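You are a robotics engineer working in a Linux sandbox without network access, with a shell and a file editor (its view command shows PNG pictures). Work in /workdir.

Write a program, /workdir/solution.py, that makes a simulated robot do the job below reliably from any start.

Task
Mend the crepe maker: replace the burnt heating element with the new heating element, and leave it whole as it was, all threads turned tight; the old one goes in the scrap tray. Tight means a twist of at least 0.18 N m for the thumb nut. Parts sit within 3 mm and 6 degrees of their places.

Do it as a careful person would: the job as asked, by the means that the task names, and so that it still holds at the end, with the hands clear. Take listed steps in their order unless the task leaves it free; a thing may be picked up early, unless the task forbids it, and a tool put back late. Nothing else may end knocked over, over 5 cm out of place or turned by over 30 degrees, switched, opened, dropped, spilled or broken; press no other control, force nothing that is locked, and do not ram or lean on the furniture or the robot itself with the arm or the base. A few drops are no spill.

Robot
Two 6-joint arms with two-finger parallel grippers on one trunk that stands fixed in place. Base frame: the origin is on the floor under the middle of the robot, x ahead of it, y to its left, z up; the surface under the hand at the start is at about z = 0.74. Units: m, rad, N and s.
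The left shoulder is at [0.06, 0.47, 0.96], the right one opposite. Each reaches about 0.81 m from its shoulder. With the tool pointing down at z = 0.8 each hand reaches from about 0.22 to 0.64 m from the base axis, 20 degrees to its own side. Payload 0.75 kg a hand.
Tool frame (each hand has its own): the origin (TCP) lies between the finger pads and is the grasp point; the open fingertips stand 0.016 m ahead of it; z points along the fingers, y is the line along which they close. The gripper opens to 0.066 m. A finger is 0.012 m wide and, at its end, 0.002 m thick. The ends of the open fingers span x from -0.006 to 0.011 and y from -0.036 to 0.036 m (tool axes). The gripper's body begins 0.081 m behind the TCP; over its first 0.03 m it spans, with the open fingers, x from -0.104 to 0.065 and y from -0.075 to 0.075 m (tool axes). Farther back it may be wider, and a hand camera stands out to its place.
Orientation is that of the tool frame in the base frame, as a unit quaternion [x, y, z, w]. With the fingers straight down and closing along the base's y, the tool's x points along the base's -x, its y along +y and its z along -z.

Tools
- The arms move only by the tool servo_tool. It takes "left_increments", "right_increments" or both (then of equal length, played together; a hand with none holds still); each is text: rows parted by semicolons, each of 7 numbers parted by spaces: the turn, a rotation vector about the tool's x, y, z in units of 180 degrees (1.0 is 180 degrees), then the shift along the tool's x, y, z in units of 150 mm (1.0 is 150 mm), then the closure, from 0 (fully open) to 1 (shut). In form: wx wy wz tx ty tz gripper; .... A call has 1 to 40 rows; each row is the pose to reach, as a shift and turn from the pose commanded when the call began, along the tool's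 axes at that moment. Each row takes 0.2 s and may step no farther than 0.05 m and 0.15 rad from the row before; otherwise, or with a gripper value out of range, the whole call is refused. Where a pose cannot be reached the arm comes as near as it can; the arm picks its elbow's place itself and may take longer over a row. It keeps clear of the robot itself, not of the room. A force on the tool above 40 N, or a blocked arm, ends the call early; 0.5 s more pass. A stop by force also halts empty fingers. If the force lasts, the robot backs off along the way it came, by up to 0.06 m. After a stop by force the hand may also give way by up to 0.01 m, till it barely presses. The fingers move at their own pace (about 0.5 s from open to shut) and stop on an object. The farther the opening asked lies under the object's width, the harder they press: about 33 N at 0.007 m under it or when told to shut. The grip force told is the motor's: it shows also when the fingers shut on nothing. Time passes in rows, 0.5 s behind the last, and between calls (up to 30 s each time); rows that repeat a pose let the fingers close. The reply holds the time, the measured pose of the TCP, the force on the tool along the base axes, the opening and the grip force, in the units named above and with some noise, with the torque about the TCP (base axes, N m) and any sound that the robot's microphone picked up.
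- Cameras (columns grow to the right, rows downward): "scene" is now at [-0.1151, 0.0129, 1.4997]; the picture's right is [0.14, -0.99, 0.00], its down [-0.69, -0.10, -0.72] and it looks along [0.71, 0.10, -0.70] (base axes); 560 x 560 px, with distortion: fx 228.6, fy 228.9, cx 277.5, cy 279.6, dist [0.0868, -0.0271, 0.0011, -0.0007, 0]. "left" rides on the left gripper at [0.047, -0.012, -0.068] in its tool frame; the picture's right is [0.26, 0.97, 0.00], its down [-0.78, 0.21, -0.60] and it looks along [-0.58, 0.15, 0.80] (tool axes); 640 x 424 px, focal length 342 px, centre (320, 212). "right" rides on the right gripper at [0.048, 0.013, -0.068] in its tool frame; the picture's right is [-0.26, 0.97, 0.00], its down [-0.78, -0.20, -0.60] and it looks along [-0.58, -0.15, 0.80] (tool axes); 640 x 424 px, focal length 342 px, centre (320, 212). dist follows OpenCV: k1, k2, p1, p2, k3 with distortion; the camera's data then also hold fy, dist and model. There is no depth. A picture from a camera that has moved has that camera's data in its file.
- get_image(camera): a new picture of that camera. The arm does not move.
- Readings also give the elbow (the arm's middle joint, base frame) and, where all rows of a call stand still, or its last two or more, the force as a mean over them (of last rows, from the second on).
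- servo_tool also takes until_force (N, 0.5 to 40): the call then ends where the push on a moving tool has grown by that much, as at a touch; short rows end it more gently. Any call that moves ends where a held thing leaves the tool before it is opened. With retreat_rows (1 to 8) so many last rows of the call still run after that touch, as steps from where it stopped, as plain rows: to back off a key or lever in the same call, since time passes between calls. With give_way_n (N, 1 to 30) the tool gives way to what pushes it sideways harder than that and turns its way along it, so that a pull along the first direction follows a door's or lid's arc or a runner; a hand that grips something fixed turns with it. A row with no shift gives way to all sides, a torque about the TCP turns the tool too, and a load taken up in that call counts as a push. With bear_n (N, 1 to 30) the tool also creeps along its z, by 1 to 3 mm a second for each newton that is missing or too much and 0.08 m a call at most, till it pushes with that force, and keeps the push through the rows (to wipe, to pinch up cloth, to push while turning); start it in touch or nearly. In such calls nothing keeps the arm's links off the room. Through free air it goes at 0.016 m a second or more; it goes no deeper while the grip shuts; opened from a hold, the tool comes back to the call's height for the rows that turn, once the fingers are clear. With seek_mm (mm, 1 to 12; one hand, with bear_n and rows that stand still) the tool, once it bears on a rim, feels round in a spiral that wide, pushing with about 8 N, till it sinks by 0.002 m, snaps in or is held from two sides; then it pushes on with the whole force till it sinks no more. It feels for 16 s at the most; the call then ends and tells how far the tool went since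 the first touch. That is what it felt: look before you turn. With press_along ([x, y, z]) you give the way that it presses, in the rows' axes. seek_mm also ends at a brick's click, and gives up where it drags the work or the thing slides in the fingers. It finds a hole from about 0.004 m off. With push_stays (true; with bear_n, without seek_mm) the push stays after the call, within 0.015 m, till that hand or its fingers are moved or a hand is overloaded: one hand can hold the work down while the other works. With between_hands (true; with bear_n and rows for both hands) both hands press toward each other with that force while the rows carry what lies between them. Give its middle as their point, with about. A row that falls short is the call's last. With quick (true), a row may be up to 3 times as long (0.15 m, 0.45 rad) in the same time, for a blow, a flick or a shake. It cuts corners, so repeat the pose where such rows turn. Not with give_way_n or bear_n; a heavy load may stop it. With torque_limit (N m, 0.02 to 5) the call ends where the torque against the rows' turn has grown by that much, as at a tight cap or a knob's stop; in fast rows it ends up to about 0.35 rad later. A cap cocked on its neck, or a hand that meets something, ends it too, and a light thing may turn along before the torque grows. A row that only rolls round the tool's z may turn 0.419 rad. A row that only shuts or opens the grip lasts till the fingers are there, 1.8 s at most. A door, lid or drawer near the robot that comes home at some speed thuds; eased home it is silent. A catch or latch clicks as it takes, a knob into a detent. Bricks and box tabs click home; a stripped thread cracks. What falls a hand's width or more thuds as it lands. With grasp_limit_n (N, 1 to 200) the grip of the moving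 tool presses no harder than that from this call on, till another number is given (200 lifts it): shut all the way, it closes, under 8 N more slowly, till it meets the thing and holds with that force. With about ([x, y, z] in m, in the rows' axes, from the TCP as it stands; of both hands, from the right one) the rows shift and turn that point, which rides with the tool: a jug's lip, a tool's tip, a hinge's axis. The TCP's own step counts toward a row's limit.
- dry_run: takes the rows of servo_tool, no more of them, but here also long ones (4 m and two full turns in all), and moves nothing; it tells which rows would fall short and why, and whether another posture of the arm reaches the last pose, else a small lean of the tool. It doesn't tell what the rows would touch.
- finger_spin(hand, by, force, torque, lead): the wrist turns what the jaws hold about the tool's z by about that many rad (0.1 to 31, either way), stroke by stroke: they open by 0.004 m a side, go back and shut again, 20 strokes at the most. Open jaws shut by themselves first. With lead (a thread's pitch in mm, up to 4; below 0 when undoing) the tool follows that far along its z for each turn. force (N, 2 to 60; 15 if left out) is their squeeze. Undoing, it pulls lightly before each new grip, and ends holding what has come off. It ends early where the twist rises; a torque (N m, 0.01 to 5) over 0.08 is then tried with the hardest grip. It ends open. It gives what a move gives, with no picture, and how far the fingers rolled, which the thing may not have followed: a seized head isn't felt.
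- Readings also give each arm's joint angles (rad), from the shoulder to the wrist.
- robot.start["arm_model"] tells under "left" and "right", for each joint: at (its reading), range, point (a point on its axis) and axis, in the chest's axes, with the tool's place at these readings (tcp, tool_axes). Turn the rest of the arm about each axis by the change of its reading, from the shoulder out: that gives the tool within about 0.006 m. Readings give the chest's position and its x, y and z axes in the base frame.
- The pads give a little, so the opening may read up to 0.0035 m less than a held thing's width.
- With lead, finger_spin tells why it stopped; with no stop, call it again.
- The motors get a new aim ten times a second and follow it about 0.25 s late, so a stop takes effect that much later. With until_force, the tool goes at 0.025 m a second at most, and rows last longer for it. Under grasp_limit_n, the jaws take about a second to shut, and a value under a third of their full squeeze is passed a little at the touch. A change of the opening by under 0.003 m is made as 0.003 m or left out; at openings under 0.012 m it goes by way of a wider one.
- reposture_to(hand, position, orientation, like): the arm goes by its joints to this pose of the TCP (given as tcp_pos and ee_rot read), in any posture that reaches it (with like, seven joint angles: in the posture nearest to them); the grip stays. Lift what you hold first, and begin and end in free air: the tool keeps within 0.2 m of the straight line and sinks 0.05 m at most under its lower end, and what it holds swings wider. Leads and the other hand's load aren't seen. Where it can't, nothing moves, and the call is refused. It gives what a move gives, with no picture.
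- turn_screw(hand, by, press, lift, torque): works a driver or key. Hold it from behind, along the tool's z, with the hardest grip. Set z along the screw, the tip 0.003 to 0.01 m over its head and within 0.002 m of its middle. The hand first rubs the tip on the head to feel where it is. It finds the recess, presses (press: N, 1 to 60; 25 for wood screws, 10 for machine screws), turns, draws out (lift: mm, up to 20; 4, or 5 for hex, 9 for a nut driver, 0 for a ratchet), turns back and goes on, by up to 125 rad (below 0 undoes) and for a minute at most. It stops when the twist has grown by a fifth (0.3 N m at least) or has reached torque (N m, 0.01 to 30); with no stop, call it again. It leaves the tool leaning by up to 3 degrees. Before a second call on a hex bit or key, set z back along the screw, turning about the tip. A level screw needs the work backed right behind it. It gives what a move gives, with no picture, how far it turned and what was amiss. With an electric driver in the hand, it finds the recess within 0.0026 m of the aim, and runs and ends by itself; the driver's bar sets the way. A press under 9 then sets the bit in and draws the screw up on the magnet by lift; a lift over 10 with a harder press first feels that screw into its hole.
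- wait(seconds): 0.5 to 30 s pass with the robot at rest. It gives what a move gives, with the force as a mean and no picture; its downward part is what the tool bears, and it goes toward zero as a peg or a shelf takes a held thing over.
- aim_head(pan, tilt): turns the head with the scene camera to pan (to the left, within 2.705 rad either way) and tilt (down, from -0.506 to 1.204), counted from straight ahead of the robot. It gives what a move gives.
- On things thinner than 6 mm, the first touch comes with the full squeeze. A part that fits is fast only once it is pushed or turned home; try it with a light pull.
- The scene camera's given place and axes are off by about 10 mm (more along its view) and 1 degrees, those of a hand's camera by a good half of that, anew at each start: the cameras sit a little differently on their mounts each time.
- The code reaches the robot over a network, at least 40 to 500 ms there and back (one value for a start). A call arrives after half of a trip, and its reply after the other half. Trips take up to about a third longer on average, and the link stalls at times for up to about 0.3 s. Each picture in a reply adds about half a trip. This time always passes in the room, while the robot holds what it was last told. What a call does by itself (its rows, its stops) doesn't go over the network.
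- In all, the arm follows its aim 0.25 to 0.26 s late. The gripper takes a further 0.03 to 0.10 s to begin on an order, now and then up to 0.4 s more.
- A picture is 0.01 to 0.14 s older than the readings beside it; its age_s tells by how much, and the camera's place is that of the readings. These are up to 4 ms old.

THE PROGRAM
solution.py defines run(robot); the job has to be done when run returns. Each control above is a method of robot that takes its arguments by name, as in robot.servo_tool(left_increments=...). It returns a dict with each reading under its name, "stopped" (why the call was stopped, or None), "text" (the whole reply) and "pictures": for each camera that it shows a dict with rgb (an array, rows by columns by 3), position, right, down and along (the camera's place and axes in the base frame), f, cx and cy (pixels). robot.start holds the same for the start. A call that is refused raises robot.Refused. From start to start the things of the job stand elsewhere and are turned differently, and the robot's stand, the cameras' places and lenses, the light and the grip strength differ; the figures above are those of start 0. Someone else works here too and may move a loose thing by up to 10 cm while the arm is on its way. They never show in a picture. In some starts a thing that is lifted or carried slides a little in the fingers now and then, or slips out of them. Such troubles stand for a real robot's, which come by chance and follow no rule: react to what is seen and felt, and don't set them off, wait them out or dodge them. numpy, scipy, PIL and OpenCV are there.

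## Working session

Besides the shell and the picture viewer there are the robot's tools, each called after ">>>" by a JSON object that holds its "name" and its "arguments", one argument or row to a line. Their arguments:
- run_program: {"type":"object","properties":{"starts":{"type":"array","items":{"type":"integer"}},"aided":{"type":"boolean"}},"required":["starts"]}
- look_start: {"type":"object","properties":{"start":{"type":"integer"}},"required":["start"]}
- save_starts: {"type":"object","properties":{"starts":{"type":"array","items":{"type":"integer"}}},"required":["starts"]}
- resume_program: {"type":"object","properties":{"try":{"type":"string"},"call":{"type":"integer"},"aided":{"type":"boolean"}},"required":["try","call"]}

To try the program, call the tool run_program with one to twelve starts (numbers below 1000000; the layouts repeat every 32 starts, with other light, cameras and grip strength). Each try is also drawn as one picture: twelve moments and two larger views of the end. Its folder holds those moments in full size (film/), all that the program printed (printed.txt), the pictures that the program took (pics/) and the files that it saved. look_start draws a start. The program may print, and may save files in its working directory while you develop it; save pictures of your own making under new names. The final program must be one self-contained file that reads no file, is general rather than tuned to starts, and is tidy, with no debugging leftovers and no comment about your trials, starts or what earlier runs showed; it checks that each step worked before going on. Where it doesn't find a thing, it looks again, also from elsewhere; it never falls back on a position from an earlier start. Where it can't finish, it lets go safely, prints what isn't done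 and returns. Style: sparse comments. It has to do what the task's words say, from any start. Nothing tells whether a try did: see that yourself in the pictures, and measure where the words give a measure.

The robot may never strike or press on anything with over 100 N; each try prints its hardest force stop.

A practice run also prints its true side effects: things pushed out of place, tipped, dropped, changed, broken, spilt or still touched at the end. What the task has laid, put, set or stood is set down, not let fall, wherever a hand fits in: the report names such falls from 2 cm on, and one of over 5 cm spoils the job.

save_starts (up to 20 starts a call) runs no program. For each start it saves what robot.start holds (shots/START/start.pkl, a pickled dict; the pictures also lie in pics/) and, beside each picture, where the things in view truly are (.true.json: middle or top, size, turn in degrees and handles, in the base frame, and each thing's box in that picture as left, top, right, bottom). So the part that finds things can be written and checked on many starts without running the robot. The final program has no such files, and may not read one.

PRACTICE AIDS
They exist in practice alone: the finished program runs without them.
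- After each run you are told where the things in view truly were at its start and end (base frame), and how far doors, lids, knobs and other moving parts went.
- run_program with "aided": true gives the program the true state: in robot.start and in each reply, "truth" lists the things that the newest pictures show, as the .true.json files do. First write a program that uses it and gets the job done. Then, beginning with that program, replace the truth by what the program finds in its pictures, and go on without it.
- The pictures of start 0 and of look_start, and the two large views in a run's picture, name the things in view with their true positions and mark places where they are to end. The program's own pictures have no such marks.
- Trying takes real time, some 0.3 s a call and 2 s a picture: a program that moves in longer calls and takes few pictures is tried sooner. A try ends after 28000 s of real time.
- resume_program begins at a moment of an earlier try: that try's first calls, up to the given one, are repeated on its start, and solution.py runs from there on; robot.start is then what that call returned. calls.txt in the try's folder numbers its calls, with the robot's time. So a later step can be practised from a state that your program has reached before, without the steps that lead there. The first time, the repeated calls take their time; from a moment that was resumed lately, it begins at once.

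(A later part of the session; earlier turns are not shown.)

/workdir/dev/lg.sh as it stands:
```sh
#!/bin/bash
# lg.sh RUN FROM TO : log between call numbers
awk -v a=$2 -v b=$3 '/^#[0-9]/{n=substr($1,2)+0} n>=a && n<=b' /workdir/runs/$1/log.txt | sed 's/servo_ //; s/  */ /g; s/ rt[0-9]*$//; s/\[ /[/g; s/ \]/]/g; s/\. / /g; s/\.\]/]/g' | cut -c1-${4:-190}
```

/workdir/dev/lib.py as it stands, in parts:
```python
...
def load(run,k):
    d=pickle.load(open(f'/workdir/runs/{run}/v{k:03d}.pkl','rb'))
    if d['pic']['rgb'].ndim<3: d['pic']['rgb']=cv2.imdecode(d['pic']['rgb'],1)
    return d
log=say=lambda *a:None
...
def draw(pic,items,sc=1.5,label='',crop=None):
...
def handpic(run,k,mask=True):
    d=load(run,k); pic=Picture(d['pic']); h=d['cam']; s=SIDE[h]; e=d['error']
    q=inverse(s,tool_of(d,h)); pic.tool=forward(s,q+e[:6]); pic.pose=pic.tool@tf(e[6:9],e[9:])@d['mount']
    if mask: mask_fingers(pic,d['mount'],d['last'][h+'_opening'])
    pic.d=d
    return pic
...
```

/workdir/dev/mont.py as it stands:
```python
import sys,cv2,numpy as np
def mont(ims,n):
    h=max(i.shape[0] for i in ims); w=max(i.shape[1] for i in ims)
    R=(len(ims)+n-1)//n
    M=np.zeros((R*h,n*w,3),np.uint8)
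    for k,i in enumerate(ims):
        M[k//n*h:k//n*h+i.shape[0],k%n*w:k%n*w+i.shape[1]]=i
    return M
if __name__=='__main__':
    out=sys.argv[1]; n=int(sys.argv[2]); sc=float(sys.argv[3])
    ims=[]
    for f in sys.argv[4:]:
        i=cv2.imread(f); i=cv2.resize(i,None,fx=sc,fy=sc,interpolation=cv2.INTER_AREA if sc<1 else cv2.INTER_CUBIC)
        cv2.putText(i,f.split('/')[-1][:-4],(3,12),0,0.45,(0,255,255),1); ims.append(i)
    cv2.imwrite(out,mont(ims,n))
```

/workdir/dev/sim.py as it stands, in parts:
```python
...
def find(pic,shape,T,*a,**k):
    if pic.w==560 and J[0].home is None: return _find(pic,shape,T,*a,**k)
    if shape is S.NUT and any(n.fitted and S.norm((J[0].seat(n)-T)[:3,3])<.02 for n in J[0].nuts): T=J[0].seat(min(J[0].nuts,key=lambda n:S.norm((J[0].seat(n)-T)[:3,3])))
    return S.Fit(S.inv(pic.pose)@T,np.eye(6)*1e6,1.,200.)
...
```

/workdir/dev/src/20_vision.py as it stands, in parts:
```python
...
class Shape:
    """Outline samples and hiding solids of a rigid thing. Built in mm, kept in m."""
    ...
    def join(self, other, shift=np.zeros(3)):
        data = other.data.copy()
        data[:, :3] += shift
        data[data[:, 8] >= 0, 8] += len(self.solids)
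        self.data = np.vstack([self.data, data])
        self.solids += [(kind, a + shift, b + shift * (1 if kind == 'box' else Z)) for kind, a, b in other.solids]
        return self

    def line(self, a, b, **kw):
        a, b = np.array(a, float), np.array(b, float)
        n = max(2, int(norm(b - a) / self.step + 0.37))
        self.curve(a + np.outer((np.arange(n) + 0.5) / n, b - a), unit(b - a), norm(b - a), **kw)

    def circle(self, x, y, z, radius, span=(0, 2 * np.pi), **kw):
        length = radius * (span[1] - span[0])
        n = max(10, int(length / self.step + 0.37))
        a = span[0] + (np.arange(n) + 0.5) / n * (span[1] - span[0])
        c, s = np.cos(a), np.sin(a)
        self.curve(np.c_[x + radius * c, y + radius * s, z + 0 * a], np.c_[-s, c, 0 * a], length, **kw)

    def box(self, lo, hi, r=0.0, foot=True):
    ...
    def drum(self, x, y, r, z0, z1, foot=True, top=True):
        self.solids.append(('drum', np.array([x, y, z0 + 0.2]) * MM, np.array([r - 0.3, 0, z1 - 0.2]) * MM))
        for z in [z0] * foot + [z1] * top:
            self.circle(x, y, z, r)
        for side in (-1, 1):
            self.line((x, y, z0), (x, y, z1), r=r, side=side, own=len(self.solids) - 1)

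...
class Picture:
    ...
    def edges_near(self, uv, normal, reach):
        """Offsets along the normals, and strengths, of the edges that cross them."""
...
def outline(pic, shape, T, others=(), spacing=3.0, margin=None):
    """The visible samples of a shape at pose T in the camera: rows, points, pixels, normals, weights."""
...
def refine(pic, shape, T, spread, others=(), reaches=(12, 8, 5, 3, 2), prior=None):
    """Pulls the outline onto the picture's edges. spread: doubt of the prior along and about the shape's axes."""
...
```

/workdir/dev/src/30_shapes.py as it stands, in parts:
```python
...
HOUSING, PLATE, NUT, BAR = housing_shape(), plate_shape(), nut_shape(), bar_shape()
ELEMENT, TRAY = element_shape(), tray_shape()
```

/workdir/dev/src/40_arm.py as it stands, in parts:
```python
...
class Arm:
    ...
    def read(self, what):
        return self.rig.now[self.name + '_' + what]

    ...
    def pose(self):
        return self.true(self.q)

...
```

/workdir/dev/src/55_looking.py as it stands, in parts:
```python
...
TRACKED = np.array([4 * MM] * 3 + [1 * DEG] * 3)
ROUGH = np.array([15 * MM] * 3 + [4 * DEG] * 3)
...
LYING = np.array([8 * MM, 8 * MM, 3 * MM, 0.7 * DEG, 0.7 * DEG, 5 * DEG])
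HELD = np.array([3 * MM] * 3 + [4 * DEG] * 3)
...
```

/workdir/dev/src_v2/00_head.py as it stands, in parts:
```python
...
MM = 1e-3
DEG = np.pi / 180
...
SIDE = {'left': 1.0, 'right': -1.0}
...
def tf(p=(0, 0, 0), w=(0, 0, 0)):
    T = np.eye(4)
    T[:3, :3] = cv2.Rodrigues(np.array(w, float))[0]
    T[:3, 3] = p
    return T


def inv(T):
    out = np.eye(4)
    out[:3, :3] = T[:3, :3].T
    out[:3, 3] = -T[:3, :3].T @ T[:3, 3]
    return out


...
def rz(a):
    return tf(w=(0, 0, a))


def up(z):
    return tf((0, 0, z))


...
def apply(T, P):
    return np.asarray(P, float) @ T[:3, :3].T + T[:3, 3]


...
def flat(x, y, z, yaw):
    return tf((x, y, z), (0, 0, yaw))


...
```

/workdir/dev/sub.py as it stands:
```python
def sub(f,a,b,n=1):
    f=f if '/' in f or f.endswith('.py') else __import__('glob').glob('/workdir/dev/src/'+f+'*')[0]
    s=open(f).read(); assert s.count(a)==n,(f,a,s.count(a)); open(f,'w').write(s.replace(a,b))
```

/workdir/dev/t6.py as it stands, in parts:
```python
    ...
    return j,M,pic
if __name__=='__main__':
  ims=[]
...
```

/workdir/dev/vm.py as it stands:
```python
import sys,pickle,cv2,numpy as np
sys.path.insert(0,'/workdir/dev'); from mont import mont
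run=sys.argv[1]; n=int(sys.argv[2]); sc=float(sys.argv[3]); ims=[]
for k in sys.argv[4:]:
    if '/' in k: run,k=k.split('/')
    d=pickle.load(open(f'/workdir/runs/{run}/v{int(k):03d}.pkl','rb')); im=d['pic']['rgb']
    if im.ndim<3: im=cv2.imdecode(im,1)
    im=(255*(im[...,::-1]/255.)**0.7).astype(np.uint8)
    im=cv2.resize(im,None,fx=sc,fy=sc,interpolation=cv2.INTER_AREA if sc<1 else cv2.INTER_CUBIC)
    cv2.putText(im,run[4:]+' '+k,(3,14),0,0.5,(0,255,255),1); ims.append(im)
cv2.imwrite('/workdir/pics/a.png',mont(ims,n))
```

```bash
cd /workdir/dev; grep -n "STATE" ../runs/015_start62/log.txt | tr '\n' ';' | cut -c1-900; echo; ./lg.sh 015_start62 368 402 150 | grep -E "pic|aim|sunk|maker|seated" | head -70
```

```text
32:STATE 1 call 19 rt 94;41:STATE 2 call 24 rt 145;85:STATE 3 call 52 rt 390;138:STATE 4 call 82 rt 734;196:STATE 5 call 117 rt 1065;244:STATE 6 call 144 rt 1208;301:STATE 7 call 178 rt 1514;322:STATE 8 call 191 rt 1593;348:STATE 9 call 207 rt 1699;418:STATE 10 call 239 rt 1961;498:STATE 11 call 277 rt 2193;592:STATE 12 call 333 rt 2810;706:STATE 13 call 382 rt 3072;795:STATE 14 call 435 rt 3723;891:STATE 15 call 489 rt 4296;939:STATE 16 call 519 rt 4550;941:STATE 17 call 519 rt 4550;943:STATE 18 call 520 rt 4567;

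#368 pic 133 left
maker 0.73 177 12 [-0 -0.1 0 -0 0 0] [-0.2 0.2 -0.4 0.2 0.2 0.1]
#369 pic 134 right
maker 0.84 223 12 [-0.1 -0.1 0 0 -0 -0] [0.6 -0.1 -1.4 0 -0.6 -0]
aim [array([-2.7, 0.1, 0.3]), array([2.4, 0.6, 0])] [array([0., -0., 0., -0., -0., 0]), array([0 , 0 , 0 , -3.2, -0 , 0])]
#371 pic 135 left
maker 0.74 179 12 [0 0 -0 -0 0 0] [-0.2 0.2 -0.6 0.2 0.2 0.1]
#372 pic 136 right
maker 0.88 229 12 [-0 -0 0 0 -0 0] [0.6 -0 -1.3 0.1 -0.5 -0]
aim [array([-2.6, 0.4, 0.6]), array([2.4, 0.8, 0.4])] [array([0., -0., 0., 0., -0., 0]), array([0 , -0 , 0 , -4.7, -0 , 0])]
#375 pic 137 left
maker 0.79 191 12 [-0 -0 0 -0 0 -0] [-0.1 0.2 -0.5 0.3 0.1 0.2]
#376 pic 138 right
maker 0.89 233 12 [0.1 -0.4 0 0 -0 -0.2] [0.6 0.1 -0.8 0.3 -0.6 -0.3]
sunk [array([2.3, -0.6, 16.4]), array([-2.3, 0.3, 15.5])] [[-6.5, -0.1, -2.4], [1.2, 0.9, -0.9]]
#381 pic 139 left
maker 0.69 577 12 [0.7 1 0 -0 0 -0.1] [0.6 0 -0.1 -0.2 0 -0]
** seated plate 0.83 [0.8 0.4 -0.2 -0.2 -0 0] [0.8 0.6 -0.1]
#382 pic 140 right
maker 0.71 509 12 [-0.7 0.5 -0 -0 -0 0.2] [-0.1 -0.6 0.1 -0.5 -0.1 0.1]
** seated plate 0.78 [-2.5 0.7 -1.2 0.2 0.1 0] [-2.4 0.6 -1.4]
** plate not seated
#386 pic 141 left
maker 0.00 0 12 [0 0 0 0 0 0] [0 -0 0 0 0 0]
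#392 pic 142 left
maker 0.00 0 12 [0 0 0 0 0 0] [0 -0 0 0 0 0]
#394 pic 143 left
maker 0.82 315 12 [0.4 -0.1 -0 -0 0 0] [0.4 -0.8 0.7 -0.4 -0.1 -0.1]
#396 pic 144 left
maker 0.81 312 12 [0.1 0.2 0 -0 -0 0] [0.6 -0.7 0.7 -0.4 -0.3 -0.1]
aim [array([3.1, 0.6, -7.3])] [array([0 , 12 , 0 , 14.8, -8.3, 0])]
#398 pic 145 left
maker 0.77 295 12 [0 0.3 -0 -0 -0 0] [0.5 -0.6 0.7 -0.4 -0.3 -0.1]
aim [array([-0.1, -0.4, -2.1])] [array([0., 0., 0., -0., -0., 0])]
#400 pic 146 left
maker 0.75 293 12 [-0 -0.1 0 -0 -0 -0] [0.4 -0.8 0.7 -0.3 -0.3 -0.1]
sunk [array([-0.7, -1.5, 9.9])] [[-0.6, 0.5, 3.4]]
#402 pic 147 left
maker 0.82 318 12 [-0 0.1 0 -0 -0 -0] [0.3 -0.3 0.4 -0.1 -0.2 -0.1]
sunk [array([-1.3, -1.3, 6.1])] [[-1.2, 1.0, 5.4]]
```

```bash
cd /workdir/dev; cat > /tmp/a.py <<'E'
exec(open('/workdir/dev/lib.py').read())
ims=[]
for k in (135,136,139,140):
    pic=handpic('015_start62',k); M=pic.d['anchor']; back=inv(pic.pose)
    ims.append(draw(pic,[(HOUSING,back@M,(0,255,0))],1.3,str(k)))
cv2.imwrite('/workdir/pics/a.png',mont(ims,2))
E
python3 /tmp/a.py
```

```text
(no output)
```

View /workdir/pics/a.png

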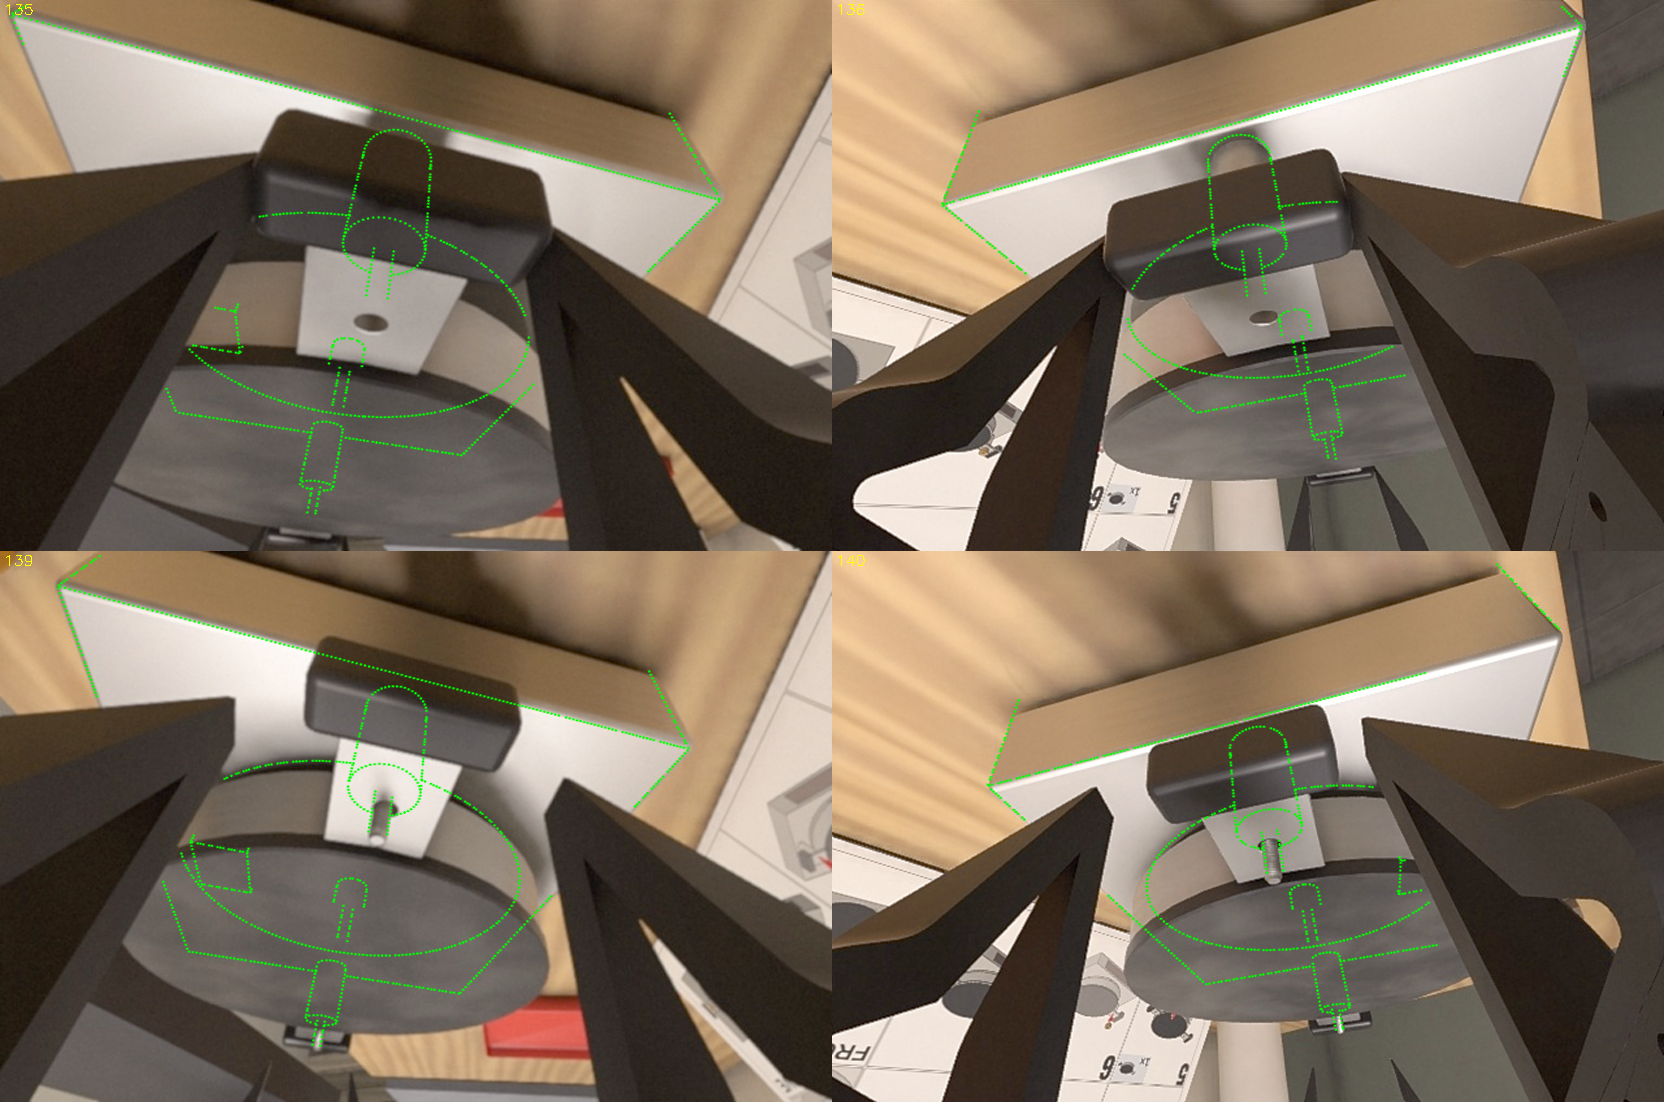

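```bash
cd /workdir/dev; cat > t8.py <<'E'
exec(open('/workdir/dev/lib.py').read())
import re
def pics_in(run,step):
    out=[];cur=0
    for l in open(f'/workdir/runs/{run}/log.txt'):
        if l.startswith('STATE'): cur=int(l.split()[1])
        m=re.match(r'#\d+ pic (\d+) (\w+)',l)
        if m and cur==step: out.append(int(m.group(1)))
    return out
def housing(hx=146.6,hy=116.6,top=60.3,r=0,foot=False,z0=0,ridge=None):
    s = Shape()
    s.box((-hx, -hy, z0), (hx, hy, top), r=r, foot=foot)
    if ridge is not None:
        a,b=ridge
        for g in(-1,1):
            s.line((g*(hx-a),-hy+r,top-b),(g*(hx-a),hy-r,top-b))
    s.circle(0, 0, 60.5, 99.8)
    for x in (-130, 130):
        s.drum(x, 0, 11.9, 60.5, 103.4)
        s.drum(x, 0, 2.85, 103.4, 122, foot=False, top=False)
    s.drum(0, 0, 9, 61.5, 74.6, top=False)
    s.drum(0, 0, 2.85, 74.6, 97.5, foot=False, top=False)
    s.box((-21.8, -89.8, 60.5), (21.8, -60.2, 65.8), foot=False)
    return s
if __name__=='__main__':
    seat=up(.0725); D=[]
    for run in sorted(os.listdir('/workdir/runs')):
        if run[:3] not in('014','015'): continue
        ks=pics_in(run,5)[:4]
        if len(ks)<4: continue
        for k in ks:
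            pic=handpic(run,k); M=pic.d['anchor']; g=-SIDE[pic.d['cam']]
            f=find(pic,PLATE,M@seat,TRACKED,[(HOUSING,M)])
            if f.share<.6: continue
            D.append((run,k,pic,pic.pose@f.T@inv(seat),g,ks.index(k)%2))
    print(len(D))
    def test(H,label):
        E=[]
        for run,k,pic,M,g,second in D:
            f=find(pic,H,M,TRACKED,[(PLATE,M@up(.0725)),(PLATE,M@up(.092))],12)
            p=np.array([g*.13,0,.122]); e=(apply(inv(M)@pic.pose@f.T,p)-p)*1e3
            E.append([g,second,e[0]*g,e[1],e[2],f.share,f.count])
        E=np.array(E)
        print(label,' | '.join('g%d m%s s%s'%(g,np.round(E[(E[:,0]==g)&(E[:,1]==1),2:].mean(0),2),np.round(E[(E[:,0]==g)&(E[:,1]==1),2:5].std(0),1)) for g in(-1,1)))
    test(housing(),'sharp')
    test(housing(foot=True),'sharp foot')
    for r in(2,4,6):
        for z0 in(0,4):
            test(housing(146.6+.2*r,116.6+.2*r,60.5,r,True,z0),'r%d z%d'%(r,z0))
E
python3 t8.py
```

```text
Traceback (most recent call last):
  File "/workdir/dev/t8.py", line 29, in <module>
    ks=pics_in(run,5)[:4]
       ~~~~~~~^^^^^^^
  File "/workdir/dev/t8.py", line 6, in pics_in
    if l.startswith('STATE'): cur=int(l.split()[1])
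                                  ~~~^^^^^^^^^^^^^^
ValueError: invalid literal for int() with base 10: 'e'
```

```bash
cd /workdir/dev; sed -i "s/not in('014','015')/not in('015',)/" t8.py; python3 t8.py; ls ../runs | cut -c1-3 | uniq -c | tr '\n' ' '
```

```text
24
sharp g-1 m[  2.53   1.16   1.21   0.82 159.33] s[0.7 1.7 0.2] | g1 m[  1.96  -1.45   1.05   0.88 175.33] s[1.1 1.6 1.4]
sharp foot g-1 m[  1.9    1.71  -3.37   0.81 242.83] s[2.3 3.9 2.8] | g1 m[  1.74   1.98   0.76   0.88 250.83] s[2.7 2.3 3. ]
r2 z0 g-1 m[ -0.37   1.8    2.62   0.85 149.5 ] s[1.  2.7 2.8] | g1 m[  0.41   2.07   4.     0.84 152.17] s[0.7 3.1 2.4]
r2 z4 g-1 m[  0.96  -0.52   0.34   0.85 152.5 ] s[0.7 1.6 1.5] | g1 m[  1.59  -0.32   1.01   0.85 155.  ] s[1.4 1.2 1.7]
r4 z0 g-1 m[  0.8    1.82   4.66   0.86 148.67] s[1.  2.9 2. ] | g1 m[  0.66   1.42   3.39   0.84 149.17] s[0.7 2.8 2.2]
r4 z4 g-1 m[  1.56   0.01   0.79   0.85 151.67] s[1.  2.  1.6] | g1 m[  2.13   0.16   2.44   0.87 158.17] s[1.6 3.4 1.7]
r6 z0 g-1 m[  0.54   2.2    3.23   0.84 143.83] s[1.2 2.3 2.7] | g1 m[  0.67   0.55   3.52   0.85 146.83] s[1.1 3.5 2.7]
r6 z4 g-1 m[  1.86   0.74   1.03   0.85 148.83] s[1.1 2.4 1.8] | g1 m[  2.09  -0.3    2.11   0.87 154.83] s[0.8 2.  2.1]
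      1 002       1 004       1 005       6 006       1 007       1 008       1 009       2 010       8 011       1 012       1 013       1 014      12 015 
```

```bash
cd /workdir/dev; cat > t9.py <<'E'
exec(open('/workdir/dev/t8.py').read().split("if __name__")[0])
def housing(hx,hy,top,r,z0,a,b,ridge=True,foot=True):
    s = Shape()
    s.box((-hx, -hy, z0), (hx, hy, top), r=r, foot=foot)
    n0=len(s.data)
    if ridge:
        for g in(-1,1):
            s.line((g*(hx-a),-hy+r,top-b),(g*(hx-a),hy-r,top-b))
            s.line((-hx+r,g*(hy-a),top-b),(hx-r,g*(hy-a),top-b))
    s.circle(0, 0, 60.5, 99.8)
    for x in (-130, 130):
        s.drum(x, 0, 11.9, 60.5, 103.4)
        s.drum(x, 0, 2.85, 103.4, 122, foot=False, top=False)
    s.drum(0, 0, 9, 61.5, 74.6, top=False)
    s.drum(0, 0, 2.85, 74.6, 97.5, foot=False, top=False)
    s.box((-21.8, -89.8, 60.5), (21.8, -60.2, 65.8), foot=False)
    return s
def full(H,parts):
    s=Shape().join(H)
    for sh,p in parts: s.join(sh,np.array(p)*MM)
    return s
WH=[(PLATE,(0,0,72.5)),(NUT,(-130,0,109)),(NUT,(130,0,109))]
if __name__=='__main__':
  D=[]
  for run in sorted(os.listdir('/workdir/runs')):
    if run[:3]!='015': continue
    for step,ks,parts in ((0,slice(-3,None),WH),(1,slice(-2,None),WH),(5,slice(0,4),WH[:1]),(7,slice(0,1),[(ELEMENT,(0,0,66)),(BAR,(0,0,74.4))]),(8,slice(0,1),[(ELEMENT,(0,0,66))])):
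        for k in pics_in(run,step)[ks]:
            if load(run,k)['cam']=='scene': continue
            pic=handpic(run,k); f=find(pic,full(HOUSING,parts),pic.d['anchor'],TRACKED*2,reach=40)
            if f.share>.62 and f.count>200: pic.maps={}; pic.rgb=None; D.append((pic,f.T,parts))
  print(len(D))
  def score(p):
    H=housing(*p); tot=0; cache={}
    for pic,T,parts in D:
        sh=cache.setdefault(id(parts) if len(parts)!=1 else (id(parts[0][0])),None) or full(H,parts); cache[id(parts) if len(parts)!=1 else (id(parts[0][0]))]=sh
        f=refine(pic,sh,T,TRACKED,reaches=(4,2))
        rows,P,uv,n,w=outline(pic,sh,f.T); off,st=pic.edges_near(uv,n,3)
        tot+=((st/(1+(off/.8)**2)).max(1)-.2).sum()
    return tot/len(D)
  p=np.array([147.3,117.3,60.5,3.5,3,.3,2.]); best=score(p); print(best)
  for step in(1,1,.5,.25):
    for i in range(7):
        for g in(1,-1):
            moved=False
            while True:
                q=p.copy(); q[i]+=g*step*(.6 if i<3 else 1); s=score(q)
                if s<=best: break
                p,best,moved=q,s,True
            if moved: break
    print(step,p,best,flush=True)
  print('no ridge',score([*p,False]),'no foot',score([*p,True,False]),'sharp',score([146.6,116.6,60.3,0,0,0,0,False,False]))
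E
time python3 t9.py
```

```text
94
359.940243262262
1 [147.9 117.9  60.5   3.5   4.    0.3   2. ] 381.03969612878797
1 [147.9 117.9  60.5   3.5   4.    0.3   2. ] 381.03969612878797
0.5 [147.9 117.9  60.8   3.5   4.5   0.3   2. ] 382.1849445189613
0.25 [148.05 117.75  60.8    3.5    4.25   0.3    2.  ] 383.5924718137039
no ridge 318.9951843919367 no foot 366.6486401821547 sharp 313.08131426662584
real	2m56.079s
user	2m54.662s
sys	0m1.271s
```

```bash
cd /workdir/dev; cat > t10.py <<'E'
exec(open('/workdir/dev/t9.py').read().split("if __name__=='__main__':\n  D")[0])
seat=up(.0725); D=[]
for run in sorted(os.listdir('/workdir/runs')):
    if run[:3]!='015': continue
    L=open(f'/workdir/runs/{run}/log.txt').read().split('STATE 12 ')
    if len(L)<2: continue
    lines=L[1].split('STATE 13')[0].split('\n'); last={}
    for l in lines:
        m=re.match(r'#\d+ pic (\d+) (\w+)',l)
        if m: last[m.group(2)]=int(m.group(1))
        if l.startswith('sunk'): D.append((run,dict(last),l[:70]))
HN=housing(148,117.9,60.8,3.5,4.25,.3,2.)
def hole(run,k,H,spread):
    pic=handpic(run,k); M=pic.d['anchor']; g=-SIDE[pic.d['cam']]
    f=max((find(pic,PLATE,M@up(.0725+z),HELD) for z in(.014,.02)),key=lambda f:f.count); P=pic.pose@f.T
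    h=find(pic,H,M,spread,[(PLATE,P)],12)
    p=np.array([g*.13,0,.031]); return np.r_[(apply(inv(pic.pose@h.T@seat)@P,p)-p)*1e3,f.share,h.share]
tight=np.array([4*MM]*3+[.2*DEG]*3)
for run,ks,l in D:
    print(run,ks,l)
    for H in(HOUSING,HN): print('    ',*[np.round(hole(run,ks[h],H,s),1) for s in(TRACKED,tight) for h in SIDE])
E
python3 t10.py
```

```text
015_start35 {'right': 153, 'left': 152} sunk [array([ 2.5,  0.2, 16.5]), array([-2.7,  1.5, 14.9])] [[-5.0, 1.
     [ 2.4  2.1 16.6  0.7  0.8] [-2.4  3.3 14.4  0.7  0.9] [ 2.7  0.1 16.7  0.7  0.8] [-2.9  2.1 14.5  0.7  0.8]
     [ 0.6 -1.4 16.3  0.7  0.9] [-0.2 -1.3 16.6  0.7  0.9] [ 0.7 -0.1 16.3  0.7  0.9] [ 2.7 -3.8 20.   0.7  0.9]
015_start41 {'right': 146, 'left': 145} sunk [array([ 3.3, -0.6, 19.2]), array([-2.1,  1.5, 15.1])] [[-2.3, 2.
     [ 2.1 -0.1 19.4  0.7  0.9] [-1.7  2.6 13.9  0.7  0.9] [ 2.7 -0.2 19.6  0.7  0.8] [-2.   1.3 15.4  0.7  0.8]
     [ 1.1 -0.7 19.2  0.7  0.9] [-0.1 -1.4 17.6  0.7  0.9] [ 0.9 -0.3 19.3  0.7  0.9] [ 0.3 -0.7 18.2  0.7  0.9]
015_start41 {'right': 148, 'left': 147} sunk [array([ 3.1, -0.5, 15.8]), array([-2.1,  1. , 14.9])] [[-2.5, 1.
     [ 2.1 -0.5 16.1  0.7  0.8] [-0.9  2.9 15.5  0.7  0.9] [ 2.7 -0.7 16.2  0.7  0.8] [-1.8  1.1 15.7  0.7  0.8]
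     [ 1.2 -0.8 15.8  0.7  0.9] [ 0.9 -2.1 17.3  0.7  0.9] [ 1.  -1.  15.8  0.7  0.9] [ 1.2 -1.3 17.9  0.7  0.9]
015_start58 {'right': 157, 'left': 156} sunk [array([ 2.6, -0.6, 15.8]), array([-2.7, -1.1, 16.8])] [[-2.3, 0.
     [ 1.1 -0.8 16.4  0.8  0.8] [-3.4 -2.1 14.3  0.8  0.9] [ 1.8 -1.  16.5  0.8  0.8] [-3.  -1.  15.9  0.8  0.8]
     [-0.2 -1.6 16.5  0.8  0.8] [ 0.2 -3.9 19.2  0.8  0.9] [-0.6 -1.7 16.9  0.8  0.8] [-0.2 -3.1 19.1  0.8  0.8]
015_start62 {'right': 138, 'left': 137} sunk [array([ 2.3, -0.6, 16.4]), array([-2.3,  0.3, 15.5])] [[-6.5, -0
     [ 2.4  1.6 16.6  0.7  0.8] [-1.7  1.6 15.1  0.8  0.9] [ 2.3 -0.7 16.5  0.7  0.8] [-2.2  0.5 14.8  0.8  0.9]
     [-0.1  0.  16.3  0.7  0.9] [-0.5 -1.1 15.4  0.8  0.9] [ 0.3 -0.4 16.   0.7  0.9] [ 0.1 -0.6 15.6  0.8  0.9]
```

```bash
cd /workdir/dev; cat > /tmp/e.py <<'E'
from sub import sub
sub('30',"""    s.box((-146.6, -116.6, 0), (146.6, 116.6, 60.3), foot=False)
""","""    s.box((-148, -117.9, 4.2), (148, 117.9, 60.8), r=3.5)
    for g in (-1, 1):
        s.line((147.7 * g, -114, 58.8), (147.7 * g, 114, 58.8))
        s.line((-144, 117.6 * g, 58.8), (144, 117.6 * g, 58.8))
""")
sub('30',"""    s.circle(0, 0, 18.1, 3.05)
""","""    for z in (0, 18.1):
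        s.circle(0, 0, z, 3.05)
""")
sub('30',"""        s.circle(x, 0, 10, 3.63)
""","""        for z in (0, 10):
            s.circle(x, 0, z, 3.63)
""")
E
python3 - < /tmp/e.py; cat > t11.py <<'E'
exec(open('/workdir/dev/t8.py').read().split("def housing")[0])
def el(w):
    s=Shape(); s.weight=w
    s.box((-19.9, -87.8, 0.5), (19.9, -62.1, 24.6)); s.weight=1
    for side in (-1, 1): s.circle(0, 0, 4.2, 71.9, r=3.9, side=side)
    return s
R=[]
for run in sorted(os.listdir('/workdir/runs')):
    if run[:3]!='015': continue
    for step in (2,8,9,15):
        for k in pics_in(run,step):
            d=load(run,k)
            if d['cam']=='scene': continue
            pic=handpic(run,k); best=None
            for t in d['truth'] or []:
                if 'element' in t['name'] and 'centre' in t and t['tilt']<8:
                    T=flat(*t['centre'],np.radians(t['yaw']))@tf((0,.006,-.0123))
                    f=find(pic,el(2),T,ROUGH,reach=60)
                    if best is None or f.count>best[0].count: best=f,t
            if best and best[0].share>.55 and best[0].count>60:
                T=best[0].T; r=[step]
                for w in(1,2,3): r.append(refine(pic,el(w),T,HELD,reaches=(3,2)).share)
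                for w in(1,2,3): r.append(max(refine(pic,el(w),T@rz(a),LYING).share for a in(.5,-.5)))
                R.append(r)
R=np.array(R)
for step in(2,8,9,15):
    r=R[R[:,0]==step,1:]; print(step,len(r),'min',r.min(0)[:3].round(2),'p10',np.percentile(r,10,0)[:3].round(2),'med',np.median(r,0).round(2),'wrong max',r.max(0)[3:].round(2))
E
time python3 t11.py; python3 vm.py 015_start34 2 1.2 117 110 015_start48/97 95
```

```text
2 97 min [0.61 0.61 0.61] p10 [0.77 0.78 0.79] med [0.88 0.89 0.89 0.37 0.33 0.32] wrong max [0.89 0.89 0.89]
8 24 min [0.83 0.82 0.81] p10 [0.87 0.85 0.83] med [0.92 0.91 0.91 0.41 0.35 0.33] wrong max [0.66 0.59 0.56]
9 84 min [0.72 0.7  0.67] p10 [0.84 0.83 0.81] med [0.88 0.87 0.86 0.35 0.31 0.3 ] wrong max [0.55 0.54 0.53]
15 23 min [0.81 0.81 0.79] p10 [0.83 0.83 0.83] med [0.89 0.89 0.89 0.35 0.31 0.29] wrong max [0.81 0.76 0.72]
real	1m48.406s
user	1m46.066s
sys	0m2.335s
```

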